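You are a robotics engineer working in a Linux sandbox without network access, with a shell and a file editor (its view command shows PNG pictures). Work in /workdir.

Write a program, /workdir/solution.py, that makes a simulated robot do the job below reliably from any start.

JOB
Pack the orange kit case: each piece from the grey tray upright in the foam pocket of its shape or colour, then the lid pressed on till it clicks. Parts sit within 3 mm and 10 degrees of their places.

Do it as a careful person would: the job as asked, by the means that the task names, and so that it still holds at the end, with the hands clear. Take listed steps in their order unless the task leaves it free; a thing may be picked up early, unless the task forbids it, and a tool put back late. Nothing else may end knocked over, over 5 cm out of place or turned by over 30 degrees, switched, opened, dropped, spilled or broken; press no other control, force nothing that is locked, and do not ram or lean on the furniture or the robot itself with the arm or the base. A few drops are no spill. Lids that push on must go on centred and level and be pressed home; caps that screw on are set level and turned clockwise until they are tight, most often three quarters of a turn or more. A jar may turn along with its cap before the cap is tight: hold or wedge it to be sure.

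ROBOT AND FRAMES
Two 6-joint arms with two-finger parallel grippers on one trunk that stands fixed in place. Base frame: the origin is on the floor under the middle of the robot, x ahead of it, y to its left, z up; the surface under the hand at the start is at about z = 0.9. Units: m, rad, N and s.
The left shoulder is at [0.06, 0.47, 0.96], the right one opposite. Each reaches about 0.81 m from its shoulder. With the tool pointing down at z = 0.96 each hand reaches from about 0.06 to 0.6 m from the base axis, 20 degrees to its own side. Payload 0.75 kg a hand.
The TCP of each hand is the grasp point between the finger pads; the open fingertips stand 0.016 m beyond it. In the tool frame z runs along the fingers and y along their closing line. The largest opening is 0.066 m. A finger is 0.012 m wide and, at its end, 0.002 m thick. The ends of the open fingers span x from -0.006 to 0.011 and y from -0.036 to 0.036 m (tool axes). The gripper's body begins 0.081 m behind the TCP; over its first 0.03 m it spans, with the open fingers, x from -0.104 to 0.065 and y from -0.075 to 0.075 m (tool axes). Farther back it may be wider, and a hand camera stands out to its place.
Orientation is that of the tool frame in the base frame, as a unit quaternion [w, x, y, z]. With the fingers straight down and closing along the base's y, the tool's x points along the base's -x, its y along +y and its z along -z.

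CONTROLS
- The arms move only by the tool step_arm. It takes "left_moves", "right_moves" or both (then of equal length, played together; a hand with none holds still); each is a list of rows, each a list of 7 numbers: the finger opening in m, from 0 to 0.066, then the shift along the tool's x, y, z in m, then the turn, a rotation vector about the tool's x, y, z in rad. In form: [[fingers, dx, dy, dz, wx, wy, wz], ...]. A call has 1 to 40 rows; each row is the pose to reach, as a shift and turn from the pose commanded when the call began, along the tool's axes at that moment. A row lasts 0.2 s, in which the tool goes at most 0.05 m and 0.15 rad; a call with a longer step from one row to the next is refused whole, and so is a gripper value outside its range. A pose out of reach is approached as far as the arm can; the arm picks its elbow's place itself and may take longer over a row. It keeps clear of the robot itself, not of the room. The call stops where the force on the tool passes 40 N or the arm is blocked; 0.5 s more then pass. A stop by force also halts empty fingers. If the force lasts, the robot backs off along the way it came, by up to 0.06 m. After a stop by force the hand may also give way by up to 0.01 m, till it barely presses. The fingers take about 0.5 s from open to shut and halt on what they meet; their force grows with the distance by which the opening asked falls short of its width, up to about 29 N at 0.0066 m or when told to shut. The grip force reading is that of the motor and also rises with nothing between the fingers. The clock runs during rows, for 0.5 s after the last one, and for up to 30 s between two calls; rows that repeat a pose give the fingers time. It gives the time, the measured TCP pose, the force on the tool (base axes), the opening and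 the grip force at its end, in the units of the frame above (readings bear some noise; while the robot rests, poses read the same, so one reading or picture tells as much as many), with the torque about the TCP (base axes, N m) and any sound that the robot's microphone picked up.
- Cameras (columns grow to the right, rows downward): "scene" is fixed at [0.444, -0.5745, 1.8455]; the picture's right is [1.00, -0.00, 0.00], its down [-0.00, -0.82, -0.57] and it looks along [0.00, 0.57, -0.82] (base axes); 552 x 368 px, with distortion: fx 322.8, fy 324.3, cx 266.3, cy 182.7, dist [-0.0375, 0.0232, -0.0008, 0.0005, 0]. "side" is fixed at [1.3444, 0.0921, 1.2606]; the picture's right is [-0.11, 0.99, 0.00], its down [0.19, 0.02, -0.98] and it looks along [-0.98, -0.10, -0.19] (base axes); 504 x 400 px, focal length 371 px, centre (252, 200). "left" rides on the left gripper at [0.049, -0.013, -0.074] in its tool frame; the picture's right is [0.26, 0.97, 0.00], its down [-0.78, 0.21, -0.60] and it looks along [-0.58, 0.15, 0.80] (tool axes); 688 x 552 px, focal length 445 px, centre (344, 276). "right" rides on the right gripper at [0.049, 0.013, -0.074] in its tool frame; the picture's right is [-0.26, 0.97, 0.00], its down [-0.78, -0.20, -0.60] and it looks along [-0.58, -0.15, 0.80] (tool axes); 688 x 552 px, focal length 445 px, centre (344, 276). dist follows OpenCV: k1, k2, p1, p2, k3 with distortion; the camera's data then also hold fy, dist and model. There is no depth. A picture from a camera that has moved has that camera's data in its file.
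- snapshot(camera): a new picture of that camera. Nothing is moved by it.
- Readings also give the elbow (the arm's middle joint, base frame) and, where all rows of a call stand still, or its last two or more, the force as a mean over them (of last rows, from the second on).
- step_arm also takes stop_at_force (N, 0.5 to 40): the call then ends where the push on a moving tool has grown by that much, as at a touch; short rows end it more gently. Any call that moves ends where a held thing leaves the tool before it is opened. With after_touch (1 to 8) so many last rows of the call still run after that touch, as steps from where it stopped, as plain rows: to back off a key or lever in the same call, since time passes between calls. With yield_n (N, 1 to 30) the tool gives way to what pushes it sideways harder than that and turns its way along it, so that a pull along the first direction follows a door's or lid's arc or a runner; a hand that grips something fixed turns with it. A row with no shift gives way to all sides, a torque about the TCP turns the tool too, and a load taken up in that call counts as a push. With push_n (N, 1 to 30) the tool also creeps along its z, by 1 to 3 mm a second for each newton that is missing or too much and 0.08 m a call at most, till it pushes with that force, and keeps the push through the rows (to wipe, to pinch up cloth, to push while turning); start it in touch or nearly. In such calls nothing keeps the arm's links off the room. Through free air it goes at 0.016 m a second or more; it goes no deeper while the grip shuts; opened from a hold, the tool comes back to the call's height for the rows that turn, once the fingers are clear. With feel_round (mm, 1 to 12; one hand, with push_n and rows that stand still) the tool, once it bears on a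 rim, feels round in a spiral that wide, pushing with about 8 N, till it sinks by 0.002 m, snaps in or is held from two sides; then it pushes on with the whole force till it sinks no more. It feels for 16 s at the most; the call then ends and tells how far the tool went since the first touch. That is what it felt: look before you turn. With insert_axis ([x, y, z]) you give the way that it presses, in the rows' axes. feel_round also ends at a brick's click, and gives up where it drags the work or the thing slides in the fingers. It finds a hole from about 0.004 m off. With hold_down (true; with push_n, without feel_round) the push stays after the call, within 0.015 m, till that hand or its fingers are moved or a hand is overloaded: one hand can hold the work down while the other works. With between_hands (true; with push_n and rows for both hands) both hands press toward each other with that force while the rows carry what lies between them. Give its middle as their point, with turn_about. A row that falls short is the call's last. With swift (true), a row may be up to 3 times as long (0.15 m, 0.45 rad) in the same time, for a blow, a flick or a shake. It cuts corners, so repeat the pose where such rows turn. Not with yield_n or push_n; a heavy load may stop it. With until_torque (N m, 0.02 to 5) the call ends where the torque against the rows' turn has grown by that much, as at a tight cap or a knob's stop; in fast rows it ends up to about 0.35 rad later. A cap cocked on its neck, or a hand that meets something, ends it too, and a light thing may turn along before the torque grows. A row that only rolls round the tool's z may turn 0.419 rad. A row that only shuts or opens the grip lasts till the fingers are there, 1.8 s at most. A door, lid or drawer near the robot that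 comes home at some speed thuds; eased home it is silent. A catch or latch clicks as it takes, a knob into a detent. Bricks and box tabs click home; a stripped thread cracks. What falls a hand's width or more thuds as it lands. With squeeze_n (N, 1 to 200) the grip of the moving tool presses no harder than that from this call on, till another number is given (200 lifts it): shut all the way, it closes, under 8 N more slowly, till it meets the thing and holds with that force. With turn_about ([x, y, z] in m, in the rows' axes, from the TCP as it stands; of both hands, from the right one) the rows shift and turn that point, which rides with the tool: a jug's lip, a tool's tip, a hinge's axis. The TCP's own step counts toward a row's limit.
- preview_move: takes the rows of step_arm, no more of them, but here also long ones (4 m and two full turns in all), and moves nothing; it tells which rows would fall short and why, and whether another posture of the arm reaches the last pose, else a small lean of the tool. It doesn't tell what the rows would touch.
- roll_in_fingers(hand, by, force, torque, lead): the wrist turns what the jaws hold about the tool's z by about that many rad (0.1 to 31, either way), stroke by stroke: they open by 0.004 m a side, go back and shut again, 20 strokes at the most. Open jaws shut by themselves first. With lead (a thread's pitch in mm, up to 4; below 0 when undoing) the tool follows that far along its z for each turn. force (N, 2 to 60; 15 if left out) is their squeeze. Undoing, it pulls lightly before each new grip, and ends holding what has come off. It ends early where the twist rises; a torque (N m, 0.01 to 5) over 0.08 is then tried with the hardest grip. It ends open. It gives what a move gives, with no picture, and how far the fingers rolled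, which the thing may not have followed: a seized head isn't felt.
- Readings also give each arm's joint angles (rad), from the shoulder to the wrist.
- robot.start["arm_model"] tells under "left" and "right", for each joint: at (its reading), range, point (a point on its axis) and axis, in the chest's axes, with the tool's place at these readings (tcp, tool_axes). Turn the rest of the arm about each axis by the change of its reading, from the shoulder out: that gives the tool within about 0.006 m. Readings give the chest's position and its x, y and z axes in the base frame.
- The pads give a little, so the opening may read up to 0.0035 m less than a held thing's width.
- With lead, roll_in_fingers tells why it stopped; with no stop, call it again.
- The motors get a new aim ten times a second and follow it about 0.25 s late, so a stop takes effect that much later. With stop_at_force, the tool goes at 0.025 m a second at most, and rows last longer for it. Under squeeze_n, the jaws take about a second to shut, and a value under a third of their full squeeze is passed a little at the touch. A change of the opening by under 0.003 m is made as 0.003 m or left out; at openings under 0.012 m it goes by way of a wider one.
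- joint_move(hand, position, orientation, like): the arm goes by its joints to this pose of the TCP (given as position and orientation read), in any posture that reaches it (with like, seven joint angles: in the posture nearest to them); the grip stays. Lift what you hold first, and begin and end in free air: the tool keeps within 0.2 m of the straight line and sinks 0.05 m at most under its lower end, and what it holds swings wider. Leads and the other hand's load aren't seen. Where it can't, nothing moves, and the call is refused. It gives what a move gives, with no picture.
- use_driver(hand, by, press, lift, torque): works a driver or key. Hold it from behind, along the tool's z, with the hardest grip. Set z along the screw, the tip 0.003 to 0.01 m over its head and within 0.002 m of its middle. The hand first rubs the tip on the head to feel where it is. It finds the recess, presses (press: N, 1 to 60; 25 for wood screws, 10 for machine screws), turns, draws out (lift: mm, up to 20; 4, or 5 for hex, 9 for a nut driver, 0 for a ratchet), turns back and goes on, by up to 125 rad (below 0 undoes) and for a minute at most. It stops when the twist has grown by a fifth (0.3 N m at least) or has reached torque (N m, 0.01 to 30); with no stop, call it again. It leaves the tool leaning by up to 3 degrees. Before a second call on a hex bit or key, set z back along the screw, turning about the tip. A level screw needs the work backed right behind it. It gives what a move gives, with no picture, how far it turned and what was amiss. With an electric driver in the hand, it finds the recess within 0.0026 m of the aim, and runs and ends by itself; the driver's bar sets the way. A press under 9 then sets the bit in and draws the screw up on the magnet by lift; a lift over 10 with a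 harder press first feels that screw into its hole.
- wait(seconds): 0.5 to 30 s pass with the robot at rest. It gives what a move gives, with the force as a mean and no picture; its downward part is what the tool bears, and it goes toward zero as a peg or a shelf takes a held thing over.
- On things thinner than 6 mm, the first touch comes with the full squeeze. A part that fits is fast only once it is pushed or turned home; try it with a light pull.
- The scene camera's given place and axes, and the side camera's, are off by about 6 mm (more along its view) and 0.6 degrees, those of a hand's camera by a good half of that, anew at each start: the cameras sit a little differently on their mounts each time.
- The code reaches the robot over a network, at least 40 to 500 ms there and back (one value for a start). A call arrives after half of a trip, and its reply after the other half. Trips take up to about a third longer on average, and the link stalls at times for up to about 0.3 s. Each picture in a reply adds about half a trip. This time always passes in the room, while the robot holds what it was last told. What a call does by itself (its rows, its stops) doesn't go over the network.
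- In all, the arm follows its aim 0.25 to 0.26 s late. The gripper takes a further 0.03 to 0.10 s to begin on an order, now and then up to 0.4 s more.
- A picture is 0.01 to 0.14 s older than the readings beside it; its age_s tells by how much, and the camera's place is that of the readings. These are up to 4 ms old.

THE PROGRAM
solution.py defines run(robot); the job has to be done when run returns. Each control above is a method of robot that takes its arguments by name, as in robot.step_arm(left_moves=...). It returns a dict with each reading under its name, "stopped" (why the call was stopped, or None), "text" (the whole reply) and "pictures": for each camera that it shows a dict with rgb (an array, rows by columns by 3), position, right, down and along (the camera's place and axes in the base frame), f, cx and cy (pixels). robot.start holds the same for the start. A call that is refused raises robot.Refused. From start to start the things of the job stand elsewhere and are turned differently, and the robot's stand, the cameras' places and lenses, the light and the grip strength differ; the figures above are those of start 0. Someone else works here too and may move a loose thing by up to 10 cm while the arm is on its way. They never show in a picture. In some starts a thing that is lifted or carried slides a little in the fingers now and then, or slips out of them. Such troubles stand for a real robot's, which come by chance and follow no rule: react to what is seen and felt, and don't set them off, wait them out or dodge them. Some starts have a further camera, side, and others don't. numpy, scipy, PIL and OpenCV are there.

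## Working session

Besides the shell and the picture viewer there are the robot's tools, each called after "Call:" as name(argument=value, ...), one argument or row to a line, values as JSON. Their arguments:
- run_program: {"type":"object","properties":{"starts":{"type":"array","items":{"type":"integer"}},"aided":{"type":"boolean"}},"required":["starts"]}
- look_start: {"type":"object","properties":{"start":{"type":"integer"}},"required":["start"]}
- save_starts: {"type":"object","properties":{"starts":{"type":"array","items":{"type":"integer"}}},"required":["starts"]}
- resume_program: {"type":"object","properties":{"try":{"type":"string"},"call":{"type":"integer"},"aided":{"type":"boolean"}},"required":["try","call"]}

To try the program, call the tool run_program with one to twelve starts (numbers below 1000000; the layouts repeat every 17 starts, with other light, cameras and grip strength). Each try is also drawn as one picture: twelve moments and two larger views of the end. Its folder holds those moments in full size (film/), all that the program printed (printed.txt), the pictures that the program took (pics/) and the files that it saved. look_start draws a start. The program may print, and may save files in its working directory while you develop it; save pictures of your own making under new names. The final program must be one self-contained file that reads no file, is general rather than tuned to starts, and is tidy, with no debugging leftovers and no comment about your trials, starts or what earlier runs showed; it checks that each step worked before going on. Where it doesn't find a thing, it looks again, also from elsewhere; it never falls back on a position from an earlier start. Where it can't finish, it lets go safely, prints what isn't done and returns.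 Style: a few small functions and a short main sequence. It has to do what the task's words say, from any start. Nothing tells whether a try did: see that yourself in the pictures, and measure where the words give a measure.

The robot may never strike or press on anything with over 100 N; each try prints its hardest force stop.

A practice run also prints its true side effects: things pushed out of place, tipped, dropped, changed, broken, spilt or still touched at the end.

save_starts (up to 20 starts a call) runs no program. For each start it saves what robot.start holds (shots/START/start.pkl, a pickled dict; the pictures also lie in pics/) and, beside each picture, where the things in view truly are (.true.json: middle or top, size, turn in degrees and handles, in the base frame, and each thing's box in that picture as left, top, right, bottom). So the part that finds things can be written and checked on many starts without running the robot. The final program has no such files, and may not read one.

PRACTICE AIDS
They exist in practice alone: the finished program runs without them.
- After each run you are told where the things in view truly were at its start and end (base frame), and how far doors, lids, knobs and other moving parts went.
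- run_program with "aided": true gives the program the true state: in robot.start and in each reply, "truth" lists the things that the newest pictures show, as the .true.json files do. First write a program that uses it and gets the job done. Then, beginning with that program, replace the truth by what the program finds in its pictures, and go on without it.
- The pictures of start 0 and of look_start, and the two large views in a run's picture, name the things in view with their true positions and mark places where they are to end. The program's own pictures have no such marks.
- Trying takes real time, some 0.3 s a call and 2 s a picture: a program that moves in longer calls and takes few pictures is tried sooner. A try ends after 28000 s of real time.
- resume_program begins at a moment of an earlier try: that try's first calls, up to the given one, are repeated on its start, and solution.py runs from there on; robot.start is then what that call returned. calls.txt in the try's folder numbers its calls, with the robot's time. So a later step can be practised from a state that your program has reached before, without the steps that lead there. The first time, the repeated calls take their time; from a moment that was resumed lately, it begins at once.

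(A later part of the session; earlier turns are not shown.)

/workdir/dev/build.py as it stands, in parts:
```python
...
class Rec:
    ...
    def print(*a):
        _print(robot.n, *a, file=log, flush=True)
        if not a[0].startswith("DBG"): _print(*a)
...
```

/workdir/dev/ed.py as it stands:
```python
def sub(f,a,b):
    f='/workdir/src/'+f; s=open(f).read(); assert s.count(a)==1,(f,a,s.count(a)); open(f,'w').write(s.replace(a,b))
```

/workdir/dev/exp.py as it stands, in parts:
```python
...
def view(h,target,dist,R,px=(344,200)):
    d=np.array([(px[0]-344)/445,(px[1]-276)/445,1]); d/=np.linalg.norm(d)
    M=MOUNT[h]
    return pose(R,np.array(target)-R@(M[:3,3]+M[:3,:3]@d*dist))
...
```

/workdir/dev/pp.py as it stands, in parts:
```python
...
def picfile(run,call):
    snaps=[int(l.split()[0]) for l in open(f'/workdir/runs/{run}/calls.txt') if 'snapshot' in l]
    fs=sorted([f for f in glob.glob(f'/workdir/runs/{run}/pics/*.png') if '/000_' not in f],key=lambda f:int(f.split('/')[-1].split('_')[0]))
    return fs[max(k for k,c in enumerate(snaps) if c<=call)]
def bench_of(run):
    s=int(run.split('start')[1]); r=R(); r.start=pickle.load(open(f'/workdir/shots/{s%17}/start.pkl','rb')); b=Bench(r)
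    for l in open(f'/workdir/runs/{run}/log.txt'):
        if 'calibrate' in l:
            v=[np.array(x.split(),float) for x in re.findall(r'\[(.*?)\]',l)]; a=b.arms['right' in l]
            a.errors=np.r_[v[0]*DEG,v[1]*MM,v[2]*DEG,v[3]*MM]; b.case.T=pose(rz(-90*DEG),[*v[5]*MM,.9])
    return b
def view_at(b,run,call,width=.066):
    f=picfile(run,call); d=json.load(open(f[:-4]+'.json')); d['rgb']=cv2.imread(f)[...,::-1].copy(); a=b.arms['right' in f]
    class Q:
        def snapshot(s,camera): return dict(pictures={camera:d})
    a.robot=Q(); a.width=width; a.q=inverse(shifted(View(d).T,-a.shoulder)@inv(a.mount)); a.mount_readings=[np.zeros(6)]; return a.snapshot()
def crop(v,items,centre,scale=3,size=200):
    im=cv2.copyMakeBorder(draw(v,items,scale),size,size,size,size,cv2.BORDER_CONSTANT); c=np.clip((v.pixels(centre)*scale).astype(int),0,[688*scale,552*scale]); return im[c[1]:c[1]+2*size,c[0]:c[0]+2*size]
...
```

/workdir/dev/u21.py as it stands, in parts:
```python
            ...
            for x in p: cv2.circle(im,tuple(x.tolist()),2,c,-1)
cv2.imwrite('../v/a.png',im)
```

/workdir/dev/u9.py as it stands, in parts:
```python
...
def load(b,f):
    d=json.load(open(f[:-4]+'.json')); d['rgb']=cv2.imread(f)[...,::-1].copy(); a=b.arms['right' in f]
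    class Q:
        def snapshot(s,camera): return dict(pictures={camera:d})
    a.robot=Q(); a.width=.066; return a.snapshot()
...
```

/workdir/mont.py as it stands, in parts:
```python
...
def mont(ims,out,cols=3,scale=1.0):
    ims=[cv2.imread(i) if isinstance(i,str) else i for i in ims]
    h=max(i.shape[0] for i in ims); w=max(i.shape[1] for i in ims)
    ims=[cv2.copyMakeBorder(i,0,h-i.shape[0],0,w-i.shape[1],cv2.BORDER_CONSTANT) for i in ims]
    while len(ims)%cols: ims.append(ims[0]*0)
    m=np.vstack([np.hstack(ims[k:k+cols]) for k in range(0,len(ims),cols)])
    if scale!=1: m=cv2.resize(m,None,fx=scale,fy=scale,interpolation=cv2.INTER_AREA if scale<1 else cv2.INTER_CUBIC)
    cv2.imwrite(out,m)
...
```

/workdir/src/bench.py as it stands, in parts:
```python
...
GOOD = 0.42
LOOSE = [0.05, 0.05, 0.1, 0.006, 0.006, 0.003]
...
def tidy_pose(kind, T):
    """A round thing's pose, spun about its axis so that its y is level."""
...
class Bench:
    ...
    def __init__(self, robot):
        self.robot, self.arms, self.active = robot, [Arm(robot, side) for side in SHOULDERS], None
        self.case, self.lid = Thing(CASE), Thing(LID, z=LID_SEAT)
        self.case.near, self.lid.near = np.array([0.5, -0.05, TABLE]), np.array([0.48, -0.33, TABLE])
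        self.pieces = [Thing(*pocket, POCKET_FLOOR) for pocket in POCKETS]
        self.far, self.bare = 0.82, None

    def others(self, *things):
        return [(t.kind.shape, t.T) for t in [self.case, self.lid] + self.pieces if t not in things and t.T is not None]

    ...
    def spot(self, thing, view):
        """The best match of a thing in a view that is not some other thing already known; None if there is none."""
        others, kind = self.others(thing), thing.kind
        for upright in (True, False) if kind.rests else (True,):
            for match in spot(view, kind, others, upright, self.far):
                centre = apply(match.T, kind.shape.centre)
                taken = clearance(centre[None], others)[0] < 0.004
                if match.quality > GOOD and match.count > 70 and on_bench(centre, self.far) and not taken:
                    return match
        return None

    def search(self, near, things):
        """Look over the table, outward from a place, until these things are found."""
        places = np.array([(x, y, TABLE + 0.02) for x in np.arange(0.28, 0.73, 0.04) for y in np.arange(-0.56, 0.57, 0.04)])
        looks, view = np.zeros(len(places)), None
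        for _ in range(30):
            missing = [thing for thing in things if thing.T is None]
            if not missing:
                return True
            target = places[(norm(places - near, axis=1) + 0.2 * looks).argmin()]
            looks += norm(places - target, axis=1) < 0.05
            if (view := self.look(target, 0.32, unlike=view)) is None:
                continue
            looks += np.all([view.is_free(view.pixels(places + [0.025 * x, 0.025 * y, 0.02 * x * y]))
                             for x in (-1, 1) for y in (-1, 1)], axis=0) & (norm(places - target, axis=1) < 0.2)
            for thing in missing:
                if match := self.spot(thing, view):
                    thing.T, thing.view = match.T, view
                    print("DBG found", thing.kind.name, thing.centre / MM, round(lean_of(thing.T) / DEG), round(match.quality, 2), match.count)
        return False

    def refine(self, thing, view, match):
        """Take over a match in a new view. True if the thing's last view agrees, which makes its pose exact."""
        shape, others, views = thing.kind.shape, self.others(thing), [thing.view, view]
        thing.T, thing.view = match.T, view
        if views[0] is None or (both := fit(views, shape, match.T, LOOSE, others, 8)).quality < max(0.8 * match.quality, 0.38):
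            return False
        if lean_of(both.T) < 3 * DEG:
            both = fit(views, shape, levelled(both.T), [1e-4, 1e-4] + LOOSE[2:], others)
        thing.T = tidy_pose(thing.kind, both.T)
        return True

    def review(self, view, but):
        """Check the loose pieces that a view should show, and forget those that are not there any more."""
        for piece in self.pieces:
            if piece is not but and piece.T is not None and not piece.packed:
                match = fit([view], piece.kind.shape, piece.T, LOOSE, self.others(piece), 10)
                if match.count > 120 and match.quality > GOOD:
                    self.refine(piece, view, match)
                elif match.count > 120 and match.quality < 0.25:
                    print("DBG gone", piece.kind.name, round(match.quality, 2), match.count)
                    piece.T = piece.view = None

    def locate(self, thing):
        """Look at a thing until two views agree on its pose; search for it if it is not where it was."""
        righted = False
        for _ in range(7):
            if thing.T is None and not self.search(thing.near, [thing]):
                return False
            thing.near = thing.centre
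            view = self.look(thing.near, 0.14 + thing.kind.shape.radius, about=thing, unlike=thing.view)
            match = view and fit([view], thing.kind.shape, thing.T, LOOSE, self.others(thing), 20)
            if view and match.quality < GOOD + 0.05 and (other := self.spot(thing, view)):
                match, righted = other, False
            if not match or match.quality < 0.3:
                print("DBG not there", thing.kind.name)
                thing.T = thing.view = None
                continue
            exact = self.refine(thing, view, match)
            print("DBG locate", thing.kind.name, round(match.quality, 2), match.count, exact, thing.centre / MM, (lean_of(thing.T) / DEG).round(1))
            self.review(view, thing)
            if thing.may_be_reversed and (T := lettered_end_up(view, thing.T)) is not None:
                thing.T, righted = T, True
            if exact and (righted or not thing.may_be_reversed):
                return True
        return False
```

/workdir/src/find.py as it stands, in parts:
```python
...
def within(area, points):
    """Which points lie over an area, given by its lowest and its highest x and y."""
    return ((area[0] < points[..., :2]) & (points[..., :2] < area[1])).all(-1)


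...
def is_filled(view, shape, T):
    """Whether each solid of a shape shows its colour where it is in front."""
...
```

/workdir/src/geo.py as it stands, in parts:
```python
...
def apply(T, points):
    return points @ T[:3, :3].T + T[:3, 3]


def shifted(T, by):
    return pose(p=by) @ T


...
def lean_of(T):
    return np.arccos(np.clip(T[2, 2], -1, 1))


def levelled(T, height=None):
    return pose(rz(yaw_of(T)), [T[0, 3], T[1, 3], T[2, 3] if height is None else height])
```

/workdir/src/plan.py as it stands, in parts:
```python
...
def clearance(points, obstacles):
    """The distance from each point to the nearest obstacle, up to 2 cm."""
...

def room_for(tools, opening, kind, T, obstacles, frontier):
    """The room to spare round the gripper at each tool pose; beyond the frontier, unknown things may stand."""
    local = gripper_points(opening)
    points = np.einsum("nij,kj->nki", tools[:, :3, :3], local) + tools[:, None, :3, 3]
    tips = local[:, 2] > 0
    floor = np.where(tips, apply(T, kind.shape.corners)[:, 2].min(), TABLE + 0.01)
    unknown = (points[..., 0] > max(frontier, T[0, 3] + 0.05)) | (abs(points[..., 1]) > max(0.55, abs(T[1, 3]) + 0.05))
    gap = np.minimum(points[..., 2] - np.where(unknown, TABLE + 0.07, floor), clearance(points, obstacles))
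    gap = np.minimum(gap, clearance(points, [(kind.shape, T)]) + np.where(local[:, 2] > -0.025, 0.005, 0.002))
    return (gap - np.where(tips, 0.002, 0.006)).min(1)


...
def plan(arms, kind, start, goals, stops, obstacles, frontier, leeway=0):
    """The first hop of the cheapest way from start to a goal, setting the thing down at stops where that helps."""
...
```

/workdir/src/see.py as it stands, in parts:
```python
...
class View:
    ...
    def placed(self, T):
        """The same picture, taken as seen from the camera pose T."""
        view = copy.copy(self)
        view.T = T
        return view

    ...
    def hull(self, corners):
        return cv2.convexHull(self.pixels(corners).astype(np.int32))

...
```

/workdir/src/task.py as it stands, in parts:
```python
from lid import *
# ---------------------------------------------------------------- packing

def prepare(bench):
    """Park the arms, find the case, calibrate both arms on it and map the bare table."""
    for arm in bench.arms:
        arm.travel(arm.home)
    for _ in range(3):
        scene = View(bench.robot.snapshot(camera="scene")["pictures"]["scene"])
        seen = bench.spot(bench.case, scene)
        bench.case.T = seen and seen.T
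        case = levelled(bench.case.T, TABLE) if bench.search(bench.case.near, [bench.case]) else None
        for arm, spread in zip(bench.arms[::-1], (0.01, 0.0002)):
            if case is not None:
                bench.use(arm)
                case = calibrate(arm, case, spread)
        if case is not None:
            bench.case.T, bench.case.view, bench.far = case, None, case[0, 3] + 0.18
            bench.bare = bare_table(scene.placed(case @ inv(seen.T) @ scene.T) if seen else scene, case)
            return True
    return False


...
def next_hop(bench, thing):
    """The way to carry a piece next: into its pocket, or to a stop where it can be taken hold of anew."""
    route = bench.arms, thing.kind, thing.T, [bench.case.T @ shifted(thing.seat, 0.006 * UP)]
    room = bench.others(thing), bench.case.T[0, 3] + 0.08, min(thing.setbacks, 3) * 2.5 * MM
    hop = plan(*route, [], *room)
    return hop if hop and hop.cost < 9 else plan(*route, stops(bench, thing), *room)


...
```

View /workdir/start0/pics/000_side.png

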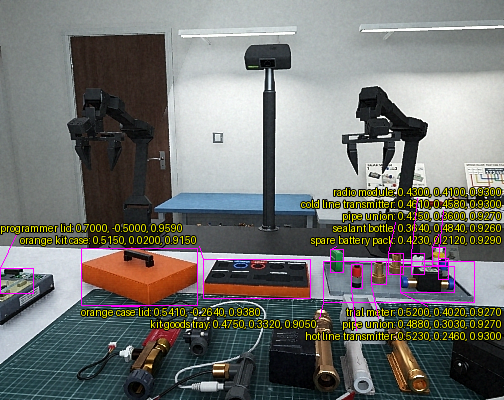

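View /workdir/start0/pics/000_scene.png

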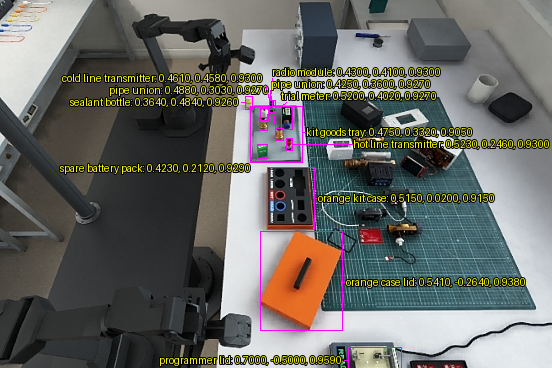

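```bash
cd /workdir/dev; cat > e2.py <<'E'
from ed import sub
sub('bench.py','self.far, self.bare = 0.82, None','self.area, self.bare = REACH, None')
sub('bench.py','''            for match in spot(view, kind, others, upright, self.far):
                centre = apply(match.T, kind.shape.centre)
                taken = clearance(centre[None], others)[0] < 0.004
                if match.quality > GOOD and match.count > 70 and on_bench(centre, self.far) and not taken:
                    return match
        return None
''','''            for match in spot(view, kind, others, upright, self.area):
                if match.quality > GOOD and match.count > 70 and self.is_likely(thing, view, match.T):
                    return match
        return None

    def is_likely(self, thing, view, T):
        """Whether a thing could have this pose: in the work area, clear of the others and, if colourless, in view there."""
        centre = apply(T, thing.kind.shape.centre)
        return (within(self.area, centre) and clearance(centre[None], self.others(thing))[0] > 0.004
                and (thing.kind is not RADIO or is_filled(view, RADIO.shape, T)))
''')
sub('bench.py','''        places = np.array([(x, y, TABLE + 0.02) for x in np.arange(0.28, 0.73, 0.04) for y in np.arange(-0.56, 0.57, 0.04)])
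''','''        xs, ys = (np.arange(low + 0.08, high - 0.07, 0.04) for low, high in self.area.T)
        places = np.array([(x, y, TABLE + 0.02) for x in xs for y in ys])
''')
sub('bench.py','''        shape, others, views = thing.kind.shape, self.others(thing), [thing.view, view]
        thing.T, thing.view = match.T, view
        if views[0] is None or (both := fit(views, shape, match.T, LOOSE, others, 8)).quality < max(0.8 * match.quality, 0.38):
            return False
        if lean_of(both.T) < 3 * DEG:
            both = fit(views, shape, levelled(both.T), [1e-4, 1e-4] + LOOSE[2:], others)
        thing.T = tidy_pose(thing.kind, both.T)
        return True
''','''        shape, others, last = thing.kind.shape, self.others(thing), thing.view
        gap = apply(match.T, shape.centre) - thing.centre
        thing.T, thing.view = match.T, view
        for share in (0, 1)[:1 + (norm(gap) < 0.009)] if last else ():
            views = [last.placed(shifted(last.T, share * gap)), view]
            if (both := fit(views, shape, match.T, LOOSE, others, 8)).quality > max(0.8 * match.quality, 0.38):
                if lean_of(both.T) < 3 * DEG:
                    both = fit(views, shape, levelled(both.T), [1e-4, 1e-4] + LOOSE[2:], others)
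                thing.T = tidy_pose(thing.kind, both.T)
                return True
        return False
''')
sub('bench.py','''        """Check the loose pieces that a view should show, and forget those that are not there any more."""
        for piece in self.pieces:
            if piece is not but and piece.T is not None and not piece.packed:
                match = fit([view], piece.kind.shape, piece.T, LOOSE, self.others(piece), 10)
                if match.count > 120 and match.quality > GOOD:
                    self.refine(piece, view, match)
                elif match.count > 120 and match.quality < 0.25:
                    print("DBG gone", piece.kind.name, round(match.quality, 2), match.count)
                    piece.T = piece.view = None
''','''        """Check the other loose pieces in a view: forget those that are not there any more, note those that turn up."""
        for piece in (piece for piece in self.pieces if piece is not but and not piece.packed):
            if piece.T is not None:
                match = fit([view], piece.kind.shape, piece.T, LOOSE, self.others(piece), 16)
                if match.count > 120 and match.quality > GOOD:
                    self.refine(piece, view, match)
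                elif match.count > 120 and match.quality < 0.25:
                    print("DBG gone", piece.kind.name, round(match.quality, 2), match.count)
                    piece.near, piece.T, piece.view = piece.centre, None, None
            if piece.T is None:
                self.discover(piece, view)
''')
sub('bench.py','''                if match := self.spot(thing, view):
                    thing.T, thing.view = match.T, view
                    print("DBG found", thing.kind.name, thing.centre / MM, round(lean_of(thing.T) / DEG), round(match.quality, 2), match.count)
        return False
''','''                self.discover(thing, view)
        return False
''')
sub('bench.py','''    def search(self, near, things):''','''    def discover(self, thing, view):
        if match := self.spot(thing, view):
            thing.T, thing.view = match.T, view
            print("DBG found", thing.kind.name, thing.centre / MM, round(lean_of(thing.T) / DEG), round(match.quality, 2), match.count)

    def search(self, near, things):''')
sub('bench.py','if not match or match.quality < 0.3:','if not match or match.quality < 0.3 or not self.is_likely(thing, view, match.T):')
sub('task.py','bench.case.T, bench.case.view, bench.far = case, None, case[0, 3] + 0.18','bench.case.T, bench.case.view, bench.area = case, None, case[:2, 3] + WORK_AREA')
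sub('task.py','''# ---------------------------------------------------------------- packing
''','''# ---------------------------------------------------------------- packing

WORK_AREA = np.array([[-0.3, -0.52], [0.18, 0.63]])  # round the case

''')
sub('plan.py','''def room_for(tools, opening, kind, T, obstacles, frontier):
    """The room to spare round the gripper at each tool pose; beyond the frontier, unknown things may stand."""''','''def room_for(tools, opening, kind, T, obstacles, area):
    """The room to spare round the gripper at each tool pose; toward the area's borders, unknown things may stand."""''')
sub('plan.py','''    unknown = (points[..., 0] > max(frontier, T[0, 3] + 0.05)) | (abs(points[..., 1]) > max(0.55, abs(T[1, 3]) + 0.05))
    gap = np.minimum(points[..., 2] - np.where(unknown, TABLE + 0.07, floor), clearance(points, obstacles))''','''    known = np.minimum(area[0] + [-0.2, 0.05], T[:2, 3] - 0.05), np.maximum(area[1] - [0.1, 0.07], T[:2, 3] + 0.05)
    gap = np.minimum(points[..., 2] - np.where(within(known, points), floor, TABLE + 0.07), clearance(points, obstacles))''')
s=open('/workdir/src/plan.py').read().replace('frontier','area'); open('/workdir/src/plan.py','w').write(s)
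sub('task.py','bench.others(thing), bench.case.T[0, 3] + 0.08, min','bench.others(thing), bench.area, min')
E
python e2.py; cat > u23.py <<'E'
from pp import *
np.set_printoptions(precision=1,suppress=True)
run=sys.argv[1]; b=bench_of(run); b.area=b.case.T[:2,3]+WORK_AREA; radio=b.pieces[5]
snaps=[int(l.split()[0]) for l in open(f'/workdir/runs/{run}/calls.txt') if 'snapshot' in l]
for c in snaps:
    if c<int(sys.argv[2]) or c>int(sys.argv[3]) or 'scene' in picfile(run,c): continue
    v=view_at(b,run,c); m=b.spot(radio,v); print(c, m and (apply(m.T,RADIO.shape.centre)/MM,round(lean_of(m.T)/DEG),round(m.quality,2),m.count))
E
python u23.py 027_start14 30 262 2>&1 | sed 's/DBG //' | paste -sd' ' | sed 's/ \([0-9]* \(None\|(array[^)]*), [^)]*)[^)]*)\)\)/ \1\n/g' | cut -c1-220 | grep filled
```

```text
filled [(845, 135), (190, 29)] filled [(861, 138), (181, 29)] filled [(257, 170), (117, 120)] filled [(0, 0), (999, 214)] 30 (array([ 680.3, -358.1,  926.1]), 94, np.float64(0.56), 162)
 filled [(1087, 210), (11, 59)] 33 (array([ 730.7, -208.5,  928.8]), 2, np.float64(0.54), 110)
 filled [(0, 0), (1097, 255)] 35 (array([496.7, 137.2, 921.5]), 178, np.float64(0.85), 77)
 filled [(0, 0), (558, 248)] 38 (array([ 774.2, -168.7,  915.8]), 118, np.float64(0.63), 162)
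 filled [(0, 0), (1188, 239)] 49 (array([ 762.8, -154.5,  931.3]), 117, np.float64(0.62), 162)
 filled [(64, 94), (1244, 230)] filled [(48, 145), (1273, 226)] 52 (array([539.4, 138.5, 918.5]), 66, np.float64(0.47), 143)
 filled [(0, 0), (4620, 187)] 54 (array([581.5, 332.4, 950. ]), 165, np.float64(0.69), 162)
 filled [(8539, 162), (600, 89)] filled [(1293, 188), (70, 58)] filled [(8395, 163), (622, 80)] filled [(0, 0), (6710, 217)] 56 (array([586.1, 295.1, 924.9]), 113, np.float64(0.68), 121)
 filled [(1531, 248), (109, 0)] filled [(0, 0), (287, 203)] 65 (array([ 750.3, -128. ,  922.8]), 104, np.float64(0.77), 121)
 filled [(0, 0), (4506, 220)] 67 (array([473. , -92.5, 932.4]), 109, np.float64(0.83), 121)
 filled [(1307, 254), (105, 41)] filled [(1333, 253), (111, 41)] filled [(1286, 254), (98, 42)] filled [(1646, 237), (94, 45)] filled [(1675, 205), (104, 45)] filled [(1512, 234), (97, 57)] filled [(0, 0), (950, 253)] 76
 filled [(0, 0), (4319, 255)] 78 (array([540.9,  49.5, 932.3]), 178, np.float64(0.69), 82)
 filled [(0, 0), (3316, 209)] 81 (array([545. ,  90.2, 932.6]), 105, np.float64(0.72), 162)
 filled [(0, 0), (1630, 182)] 87 (array([585.7, 106.7, 927.3]), 110, np.float64(0.85), 96)
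 filled [(1044, 249), (72, 45)] filled [(0, 0), (499, 206)] 92 (array([ 794. , -203.2,  924.2]), 109, np.float64(0.62), 123)
 filled [(2109, 249), (314, 236)] 94 (array([497.3, 139. , 930.1]), 1, np.float64(0.8), 137)
 filled [(0, 0), (9421, 242)] 97 (array([631.9, 205.3, 929.7]), 104, np.float64(0.69), 72)
 filled [(0, 0), (794, 223)] 107 (array([550.4, 125.3, 931.4]), 106, np.float64(0.48), 78)
 filled [(2240, 116), (160, 216)] filled [(2263, 115), (160, 216)] filled [(2182, 116), (160, 219)] filled [(0, 0), (1755, 197)] 109 (array([528.6, 146.9, 939. ]), 110, np.float64(0.64), 121)
 filled [(0, 0), (1413, 255)] 111 (array([614. ,  74.4, 903.6]), 109, np.float64(0.79), 121)
 filled [(0, 0), (5571, 255)] 113 (array([601.6, 350.8, 945. ]), 116, np.float64(0.6), 162)
 filled [(2199, 214), (143, 145)] 118 (array([744.3, 342.7, 925.2]), 3, np.float64(0.45), 215)
 filled [(0, 0), (1213, 160)] 120 (array([ 716.3, -169.9,  917.1]), 101, np.float64(0.88), 94)
 filled [(3814, 248), (346, 190)] 130 (array([497.5, 139.3, 929.5]), 1, np.float64(0.68), 179)
 filled [(7311, 245), (633, 184)] 132 (array([498.7, 140. , 928.2]), 1, np.float64(0.64), 217)
 filled [(5762, 254), (300, 209)] 135 (array([499.8, 142.6, 930.8]), 1, np.float64(0.54), 214)
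 filled [(1439, 255), (104, 142)] 137 (array([499. , 142.2, 928.9]), 1, np.float64(0.69), 220)
 filled [(7854, 164), (485, 237)] 140 (array([499. , 138.7, 931.1]), 2, np.float64(0.57), 174)
 filled [(1958, 255), (107, 0)] filled [(120, 0), (7822, 255)] filled [(7838, 255), (19, 0)] 142 (array([637.9, 316.6, 917.5]), 79, np.float64(0.59), 110)
 filled [(58, 141), (3825, 249)] 148 (array([681.8, 321.2, 937.5]), 179, np.float64(0.48), 127)
 filled [(55, 15), (7105, 255)] filled [(0, 0), (6382, 255)] 150 (array([584. ,  71.8, 932.8]), 106, np.float64(0.54), 121)
 filled [(2497, 250), (261, 223)] 157 (array([498.5, 139.4, 927.3]), 0, np.float64(0.81), 181)
 filled [(2753, 247), (297, 251)] 159 (array([497. , 138.6, 930.7]), 0, np.float64(0.85), 219)
 filled [(6463, 250), (608, 227)] 163 (array([496.7, 140.6, 929.9]), 0, np.float64(0.71), 220)
 filled [(3133, 252), (264, 224)] 175 (array([497.3, 140.7, 929.2]), 0, np.float64(0.77), 220)
 filled [(2994, 203), (283, 86)] filled [(2, 0), (2938, 209)] 177 (array([463.2,  -4.5, 904.4]), 103, np.float64(0.72), 125)
 filled [(0, 0), (8055, 253)] 179 (array([470.3, -91.3, 932.2]), 178, np.float64(0.57), 143)
 filled [(244, 189), (4866, 227)] 190 (array([471. , -29.6, 907.7]), 93, np.float64(0.87), 146)
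 filled [(2726, 208), (266, 59)] filled [(0, 0), (2323, 236)] 192 (array([464.5,  -3.1, 891.7]), 179, np.float64(0.77), 121)
 filled [(141, 57), (2542, 192)] filled [(0, 0), (5031, 243)] 195 (array([422.6, 370.3, 908.1]), 109, np.float64(0.43), 162)
 filled [(3029, 255), (0, 0)] 197 (array([704.5, 237.1, 929.8]), 0, np.float64(0.49), 90)
 filled [(0, 0), (2987, 255)] 202 (array([701.4, 240.3, 915.1]), 105, np.float64(0.68), 139)
 filled [(712, 227), (60, 215)] 204 (array([ 785.5, -343.9,  931.1]), 75, np.float64(0.5), 216)
 filled [(0, 0), (656, 187)] 214 (array([775.6, 317.8, 915.5]), 87, np.float64(0.59), 162)
 filled [(0, 0), (3409, 205)] 217 (array([516.2,  21.6, 887.9]), 103, np.float64(0.53), 162)
 filled [(4070, 193), (99, 255)] 219 (array([ 335.5, -170.6,  932.2]), 2, np.float64(0.47), 110)
 filled [(0, 0), (1883, 233)] 221 (array([592.9,  50.4, 933.6]), 113, np.float64(0.65), 132)
 filled [(4637, 138), (0, 0)] filled [(133, 121), (4102, 159)] 226 None
 filled [(2309, 238), (0, 0)] 228 (array([ 700. , -234.7,  919.7]), 62, np.float64(0.68), 75)
 filled [(1041, 146), (96, 255)] 230 (array([783.1,  39.6, 938.1]), 63, np.float64(0.49), 220)
 filled [(0, 0), (2928, 238)] 235 (array([ 724.8, -233.1,  898. ]), 109, np.float64(0.7), 78)
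 filled [(2035, 234), (138, 219)] 237 (array([736. ,  18.2, 939.8]), 46, np.float64(0.47), 216)
 filled [(0, 0), (2475, 225)] 247 (array([ 695.8, -199.4,  933. ]), 114, np.float64(0.57), 162)
 filled [(0, 0), (1250, 217)] 249 (array([450.9,  -6.5, 925. ]), 117, np.float64(0.65), 162)
 filled [(3673, 57), (354, 172)] filled [(3687, 57), (347, 172)] filled [(3681, 57), (346, 172)] filled [(3680, 57), (347, 172)] filled [(65, 72), (3600, 82)] filled [(65, 72), (3600, 82)] filled [(61, 39), (3624, 89)] f
 filled [(0, 0), (5242, 56)] filled [(4930, 99), (256, 114)] filled [(0, 0), (6281, 67)] filled [(0, 0), (6281, 67)] filled [(0, 0), (6239, 67)] filled [(0, 0), (6239, 67)] filled [(206, 131), (4706, 60)] filled [(5222, 
 filled [(5, 0), (4811, 127)] filled [(0, 0), (3419, 85)] filled [(14, 170), (4562, 91)] filled [(81, 189), (4308, 99)] 257 None
 filled [(0, 0), (4266, 57)] filled [(54, 69), (2671, 82)] filled [(0, 0), (5154, 69)] filled [(0, 0), (5154, 69)] filled [(3991, 115), (189, 108)] filled [(187, 106), (4448, 98)] filled [(219, 131), (4489, 72)] filled [
 filled [(0, 0), (5554, 59)] filled [(192, 137), (4533, 72)] filled [(209, 124), (4535, 62)] filled [(197, 127), (4553, 63)] filled [(4647, 76), (213, 131)] filled [(4762, 73), (213, 136)] filled [(195, 145), (4671, 78)]
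```

```bash
cd /workdir/dev; cat > u24.py <<'E'
from pp import *
import find
find.print=lambda *a:None
run=sys.argv[1]; b=bench_of(run); b.area=b.case.T[:2,3]+WORK_AREA; radio=b.pieces[5]; ims=[]
for c in map(int,sys.argv[2:]):
    v=view_at(b,run,c); m=b.spot(radio,v)
    if m: ims.append(crop(v,[(RADIO.shape,m.T)],apply(m.T,RADIO.shape.centre),2,150)); cv2.putText(ims[-1],f'{c} {m.quality:.2f} {m.count}',(5,20),0,.6,(0,0,255),2)
mont(ims,'../v/a.png',5,1)
E
sed -n 1,200p util.py | grep -A12 'def draw'; python u24.py 027_start14 35 38 54 67 81 87 120 190 118 148 197 204 219 230 237
```

```text
def draw(view,items,scale=1):
    im=cv2.resize(np.ascontiguousarray(np.clip(view.blurred[1] if 'dist' in view.picture else view.picture['rgb'],0,255).astype(np.uint8)[...,::-1]),None,fx=scale,fy=scale,interpolation=cv2.INTER_CUBIC)
    for k,(sh,T) in enumerate(items):
        c=view.contour(sh,T,[it for j,it in enumerate(items) if j!=k])
        for p,cr in zip(c[1],c[4]): cv2.circle(im,tuple(np.round(((p+.5)*scale-.5)*16).astype(int).tolist()),12,(255,255,0) if cr else (255,0,255),-1,cv2.LINE_AA,4)
    return im
```

View /workdir/v/a.png

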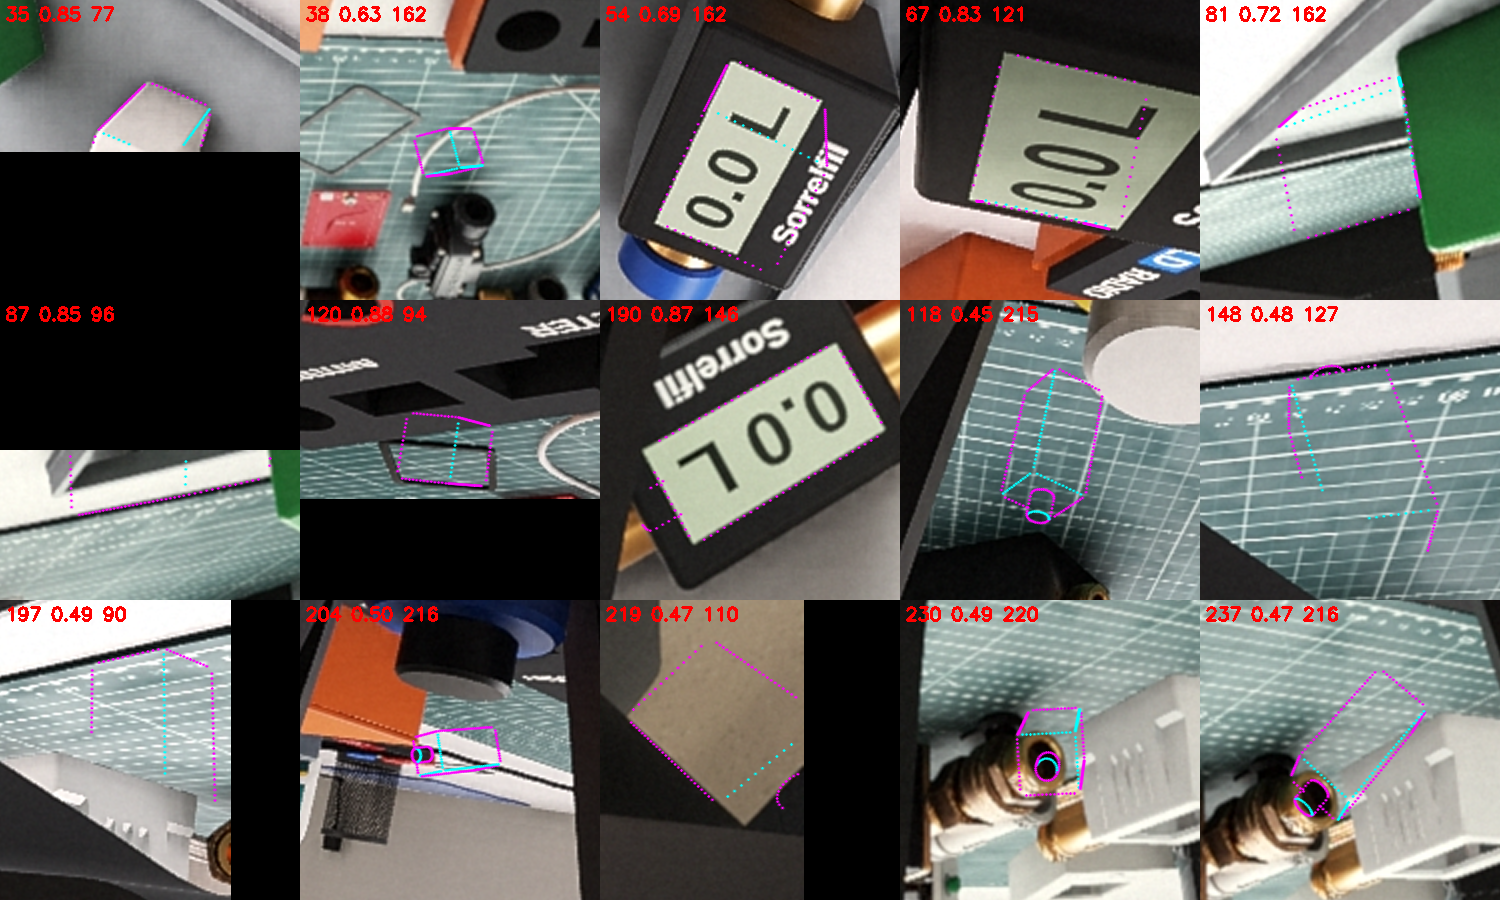

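```bash
cd /workdir/dev; cat > u25.py <<'E'
from pp import *
import find
np.set_printoptions(precision=2,suppress=True)
def feats(view,T):
    front = np.zeros_like(view.free); shape=RADIO.shape
    for number, solid in sorted(enumerate(shape.solids, 1), key=lambda s: -norm(apply(T, s[1].corners.mean(0)) - view.T[:3, 3])):
        cv2.fillConvexPoly(front, view.hull(apply(T, solid.corners)), number)
    body,knob=(view.blurred[1][front*view.free==k] for k in (1,2))
    if len(knob)<12 or len(body)<50: return None
    sat=1-body.min(1)/(body.max(1)+1)
    return np.array([*np.percentile(sat,[50,80]),*np.percentile(body.min(1),[15,50]),np.median(knob.max(1)),len(knob)])
for run,true in (('027_start14',(500,137)),('027_start13',None)):
    b=bench_of(run); b.area=b.case.T[:2,3]+WORK_AREA
    if true is None: true=[t for t in json.load(open('../shots/13/pics/000_scene.true.json'))['things'] if 'radio' in t['name']][0]['middle'][:2] if 0 else None
    snaps=[int(l.split()[0]) for l in open(f'/workdir/runs/{run}/calls.txt') if 'snapshot' in l]
    for c in snaps:
        if c<30 or c>262 or 'scene' in picfile(run,c): continue
        v=view_at(b,run,c)
        for up in (True,False):
            ms=[(m,feats(v,m.T)) for m in spot(v,RADIO,b.others(),up,b.area) if m.quality>GOOD and m.count>70]
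            ms=[(m,f) for m,f in ms if f is not None and f[4]<f[3]*.7]
            if ms:
                m,f=ms[0]; print(run[-2:],c,up,(apply(m.T,RADIO.shape.centre)/MM).round(),round(m.quality,2),m.count,f); break
E
timeout 570 python u25.py
```

```text
14 30 False [ 810. -624.  924.] 0.77 135 [  0.21   0.32 104.82 163.65  25.53  56.  ]
14 33 True [518. 112. 931.] 0.45 82 [  0.07   0.08 105.98 134.01  44.51  21.  ]
14 35 False [723. -64. 928.] 0.5 185 [  0.23   0.28  84.72 106.96  74.86  83.  ]
14 38 False [ 723. -185.  936.] 0.55 186 [  0.18   0.2  116.47 132.1   92.08  58.  ]
14 49 False [ 753. -165.  934.] 0.47 186 [  0.19   0.22 112.75 132.55  92.69  78.  ]
14 52 False [539. 139. 918.] 0.47 143 [  0.07   0.07 102.31 115.59  66.84  48.  ]
14 54 False [ 759. -145.  925.] 0.67 76 [ 0.26  0.32 64.12 95.86 65.82 26.  ]
14 56 False [599. 162. 930.] 0.52 220 [  0.09   0.61  44.49 147.3   54.6  198.  ]
14 65 False [639.  79. 929.] 0.6 162 [  0.12   0.13 120.05 157.68  91.67  79.  ]
14 67 False [ 472. -182.  915.] 0.51 178 [  0.06   0.11  44.71 189.89  52.59 182.  ]
14 76 False [ 644. -209.  923.] 0.65 73 [  0.04   0.12  50.14 182.56  20.57  98.  ]
14 78 False [441. -45. 910.] 0.5 162 [  0.08   0.09  44.89 181.74  46.52 201.  ]
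14 81 False [684. -53. 922.] 0.71 88 [  0.1    0.13  19.    75.96  22.24 141.  ]
14 87 False [598.  83. 923.] 0.54 96 [  0.02   0.02 197.92 244.34  52.74 141.  ]
14 92 False [509. -23. 896.] 0.6 188 [  0.08   0.09  84.88 188.48  72.12  86.  ]
14 94 True [497. 139. 930.] 0.8 137 [  0.02   0.03 192.91 222.92  43.34 314.  ]
14 97 False [717.  99. 941.] 0.46 215 [  0.18   0.27  34.95 104.95  11.48 261.  ]
14 107 False [524. 230. 924.] 0.45 220 [  0.05   0.06  83.1  121.45  15.16  81.  ]
14 109 True [501. 133. 929.] 0.57 215 [  0.27   0.59  58.05  87.22  32.34 160.  ]
14 111 False [608. 205. 939.] 0.53 125 [  0.35   0.6   52.97 137.36  31.54 202.  ]
14 118 False [687. 326. 933.] 0.61 133 [  0.21   0.23 102.97 114.51  37.38  19.  ]
14 120 False [ 728. -100.  925.] 0.61 106 [  0.15   0.17  96.06 120.39  43.58 110.  ]
14 130 True [498. 139. 929.] 0.68 179 [  0.09   0.1  125.3  153.94  37.35 346.  ]
14 132 True [499. 140. 928.] 0.64 217 [  0.09   0.1  122.35 152.25  32.72 633.  ]
14 135 True [500. 143. 931.] 0.54 214 [  0.06   0.1  134.76 161.02  26.7  300.  ]
14 137 True [499. 142. 929.] 0.69 220 [  0.06   0.1  156.34 192.92  63.1  104.  ]
14 140 True [499. 139. 931.] 0.57 174 [  0.14   0.16  70.21  88.29  31.38 485.  ]
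14 148 False [682. 321. 938.] 0.48 127 [  0.2    0.22 108.93 121.73  66.2   58.  ]
14 150 False [979. 235. 932.] 0.54 188 [  0.06   0.06 125.21 152.8   70.71  52.  ]
14 157 True [498. 139. 927.] 0.81 181 [  0.04   0.08 144.21 182.48  45.3  261.  ]
14 159 True [497. 139. 931.] 0.85 219 [  0.03   0.06 144.74 195.12  37.21 297.  ]
14 163 True [497. 141. 930.] 0.71 220 [  0.03   0.05 156.54 193.97  38.71 608.  ]
14 175 True [497. 141. 929.] 0.77 220 [  0.04   0.06 166.81 207.11  42.63 264.  ]
14 177 True [467. -16. 928.] 0.44 219 [  0.1    0.12  56.1  189.72 124.87 283.  ]
14 190 False [471. -30. 908.] 0.87 146 [  0.1    0.11 117.38 184.91  31.94 244.  ]
14 197 False [522. 159. 928.] 0.55 178 [  0.05   0.08  50.76 151.41  48.66 171.  ]
14 202 False [461. 201. 935.] 0.46 184 [  0.05   0.07  82.87 116.52  53.66 153.  ]
14 204 False [ 972. -503.  923.] 0.59 186 [  0.04   0.23  41.57 192.23 108.95  23.  ]
14 214 False [570. 203. 936.] 0.51 110 [  0.05   0.05 148.82 168.52  82.24  86.  ]
14 217 False [514.  20. 890.] 0.53 184 [  0.09   0.1   70.48 197.52  90.54 113.  ]
14 219 True [ 336. -171.  932.] 0.47 110 [  0.26   0.27  95.5  101.8   24.99  99.  ]
14 221 False [598.  54. 931.] 0.58 100 [  0.02   0.06  82.59 239.47  68.94  47.  ]
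14 226 False [502.  -3. 908.] 0.44 135 [  0.08   0.1   44.29 169.61  70.11 133.  ]
14 228 False [529. -39. 932.] 0.56 143 [  0.04   0.05  63.52 140.51  65.6  208.  ]
14 230 False [783.  40. 938.] 0.49 220 [  0.16   0.56  33.33 118.35  12.64  96.  ]
14 235 False [640. -47. 934.] 0.57 95 [  0.19   0.24  16.29 112.76  46.84  38.  ]
14 237 False [736.  18. 940.] 0.47 216 [  0.1    0.13 129.94 149.47  22.29 138.  ]
14 247 False [ 741. -200.  931.] 0.55 143 [  0.17   0.21 104.55 134.26  72.95 116.  ]
14 249 False [607. 113. 927.] 0.48 147 [  0.07   0.08 178.77 192.52  85.09 132.  ]
13 34 False [660. -10. 915.] 0.55 169 [  0.16   0.2   91.48 144.02  91.02  95.  ]
13 36 False [ 741. -523.  929.] 0.69 204 [  0.2    0.26 118.05 165.43  28.96  52.  ]
13 40 False [ 754. -129.  920.] 0.53 215 [  0.12   0.14 119.07 151.6  101.16  56.  ]
13 51 False [ 722. -120.  918.] 0.53 188 [  0.11   0.13 145.9  164.42 102.01  97.  ]
13 54 True [485. 415. 928.] 0.66 220 [  0.05   0.06 121.29 144.81  64.78 155.  ]
13 56 True [483. 413. 931.] 0.75 133 [  0.03   0.04 156.69 204.43  31.37 512.  ]
13 58 True [482. 414. 929.] 0.64 219 [  0.03   0.04 159.49 212.2   31.73 880.  ]
13 63 True [482. 414. 929.] 0.71 219 [  0.06   0.07 159.51 198.15  24.85 422.  ]
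13 65 False [ 692. -103.  937.] 0.53 142 [ 0.27  0.32 73.56 86.38 35.09 15.  ]
13 67 True [573.  62. 934.] 0.46 151 [   0.08    0.08  182.11  198.72  128.64 1018.  ]
13 78 False [573.  44. 919.] 0.94 80 [  0.07   0.08  54.12 210.74 102.02 103.  ]
13 80 True [480. 415. 928.] 0.64 202 [  0.05   0.05 196.44 227.23  53.62 720.  ]
13 82 False [670.  40. 937.] 0.57 74 [ 0.25  0.31 75.62 98.07 68.41 50.  ]
13 96 True [ 575. -172.  930.] 0.48 92 [  0.05   0.07 197.49 209.32  87.51  59.  ]
13 102 False [645. 816. 929.] 0.57 188 [  0.03   0.04 120.08 147.25  63.43  14.  ]
13 109 False [467. 752. 916.] 0.65 179 [  0.1    0.25  55.35 121.57  77.45  23.  ]
13 111 True [701. -64. 928.] 0.43 174 [  0.1    0.13 126.68 173.6   87.7  168.  ]
13 113 False [ 659. -104.  922.] 0.63 123 [  0.08   0.11 164.58 202.65  81.39  83.  ]
13 117 False [632.  41. 929.] 0.49 104 [  0.13   0.16 131.22 150.24  99.7  221.  ]
13 119 False [753. 152. 931.] 0.56 77 [  0.46   0.58  19.53  74.24  14.4  217.  ]
13 131 False [ 718. -103.  925.] 0.58 180 [  0.14   0.16 134.07 151.83  66.91  56.  ]
13 133 False [568.  95. 927.] 0.7 95 [  0.07   0.09  40.82 158.04  18.58 211.  ]
13 136 False [531. 300. 920.] 0.51 162 [  0.01   0.01 209.92 220.36  69.95 206.  ]
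13 138 True [660. 194. 927.] 0.44 160 [  0.04   0.07 142.72 200.86  64.64  54.  ]
13 145 False [601. 252. 928.] 0.54 139 [  0.06   0.06 181.25 212.34  67.97  58.  ]
13 153 False [ 684. -116.  921.] 0.73 141 [  0.11   0.14 142.86 163.44  73.32  38.  ]
13 158 True [524. 447. 928.] 0.44 205 [  0.02   0.03 187.36 241.22 120.58  73.  ]
13 166 False [649. 312. 920.] 0.43 215 [  0.18   0.21 119.46 147.8   89.48  69.  ]
13 168 False [ 635. -163.  934.] 0.44 164 [  0.14   0.16 112.82 133.09  21.17  14.  ]
13 170 False [666. -17. 937.] 0.45 178 [  0.08   0.22  69.05 161.45  70.73 209.  ]
13 178 True [560. 342. 932.] 0.43 165 [  0.04   0.06 115.99 215.04  59.63  31.  ]
13 184 False [607. 198. 921.] 0.47 98 [  0.06   0.06 238.12 246.15  64.14 169.  ]
13 186 False [606. 199. 921.] 0.58 179 [  0.04   0.06 175.05 228.81 104.46  37.  ]
13 192 True [697. 404. 926.] 0.47 100 [  0.08   0.12 105.22 172.67  40.91  75.  ]
13 194 False [700. -81. 922.] 0.63 178 [  0.15   0.17 122.95 136.74  76.35  24.  ]
13 205 False [ 684. -113.  928.] 0.67 179 [  0.14   0.17 121.94 143.31  57.32  38.  ]
13 207 False [578.  48. 921.] 0.91 85 [  0.08   0.08  46.64 193.78  45.48 166.  ]
13 209 False [714. 724. 917.] 0.53 77 [  0.08   0.09 145.14 174.58  52.81  27.  ]
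13 220 False [681. -79. 918.] 0.44 154 [  0.25   0.29  88.62 107.24  69.57 158.  ]
13 233 False [609. -40. 929.] 0.62 96 [  0.1    0.13 139.19 178.15 117.43  45.  ]
13 235 False [668. -99. 930.] 0.56 181 [ 0.24  0.29 68.62 99.75 47.11 82.  ]
13 237 True [484. 415. 928.] 0.65 220 [  0.06   0.06 168.12 223.49  48.65 419.  ]
13 239 True [484. 414. 929.] 0.61 219 [  0.06   0.07 157.79 183.72  60.02 899.  ]
13 252 True [407.  64. 923.] 0.68 220 [  0.05   0.07 151.51 167.89  45.93 465.  ]
13 254 True [405.  63. 924.] 0.67 220 [  0.02   0.04 172.37 220.55  47.25 479.  ]
13 257 True [406.  63. 925.] 0.65 215 [   0.09    0.1   131.62  147.87   27.13 1155.  ]
```

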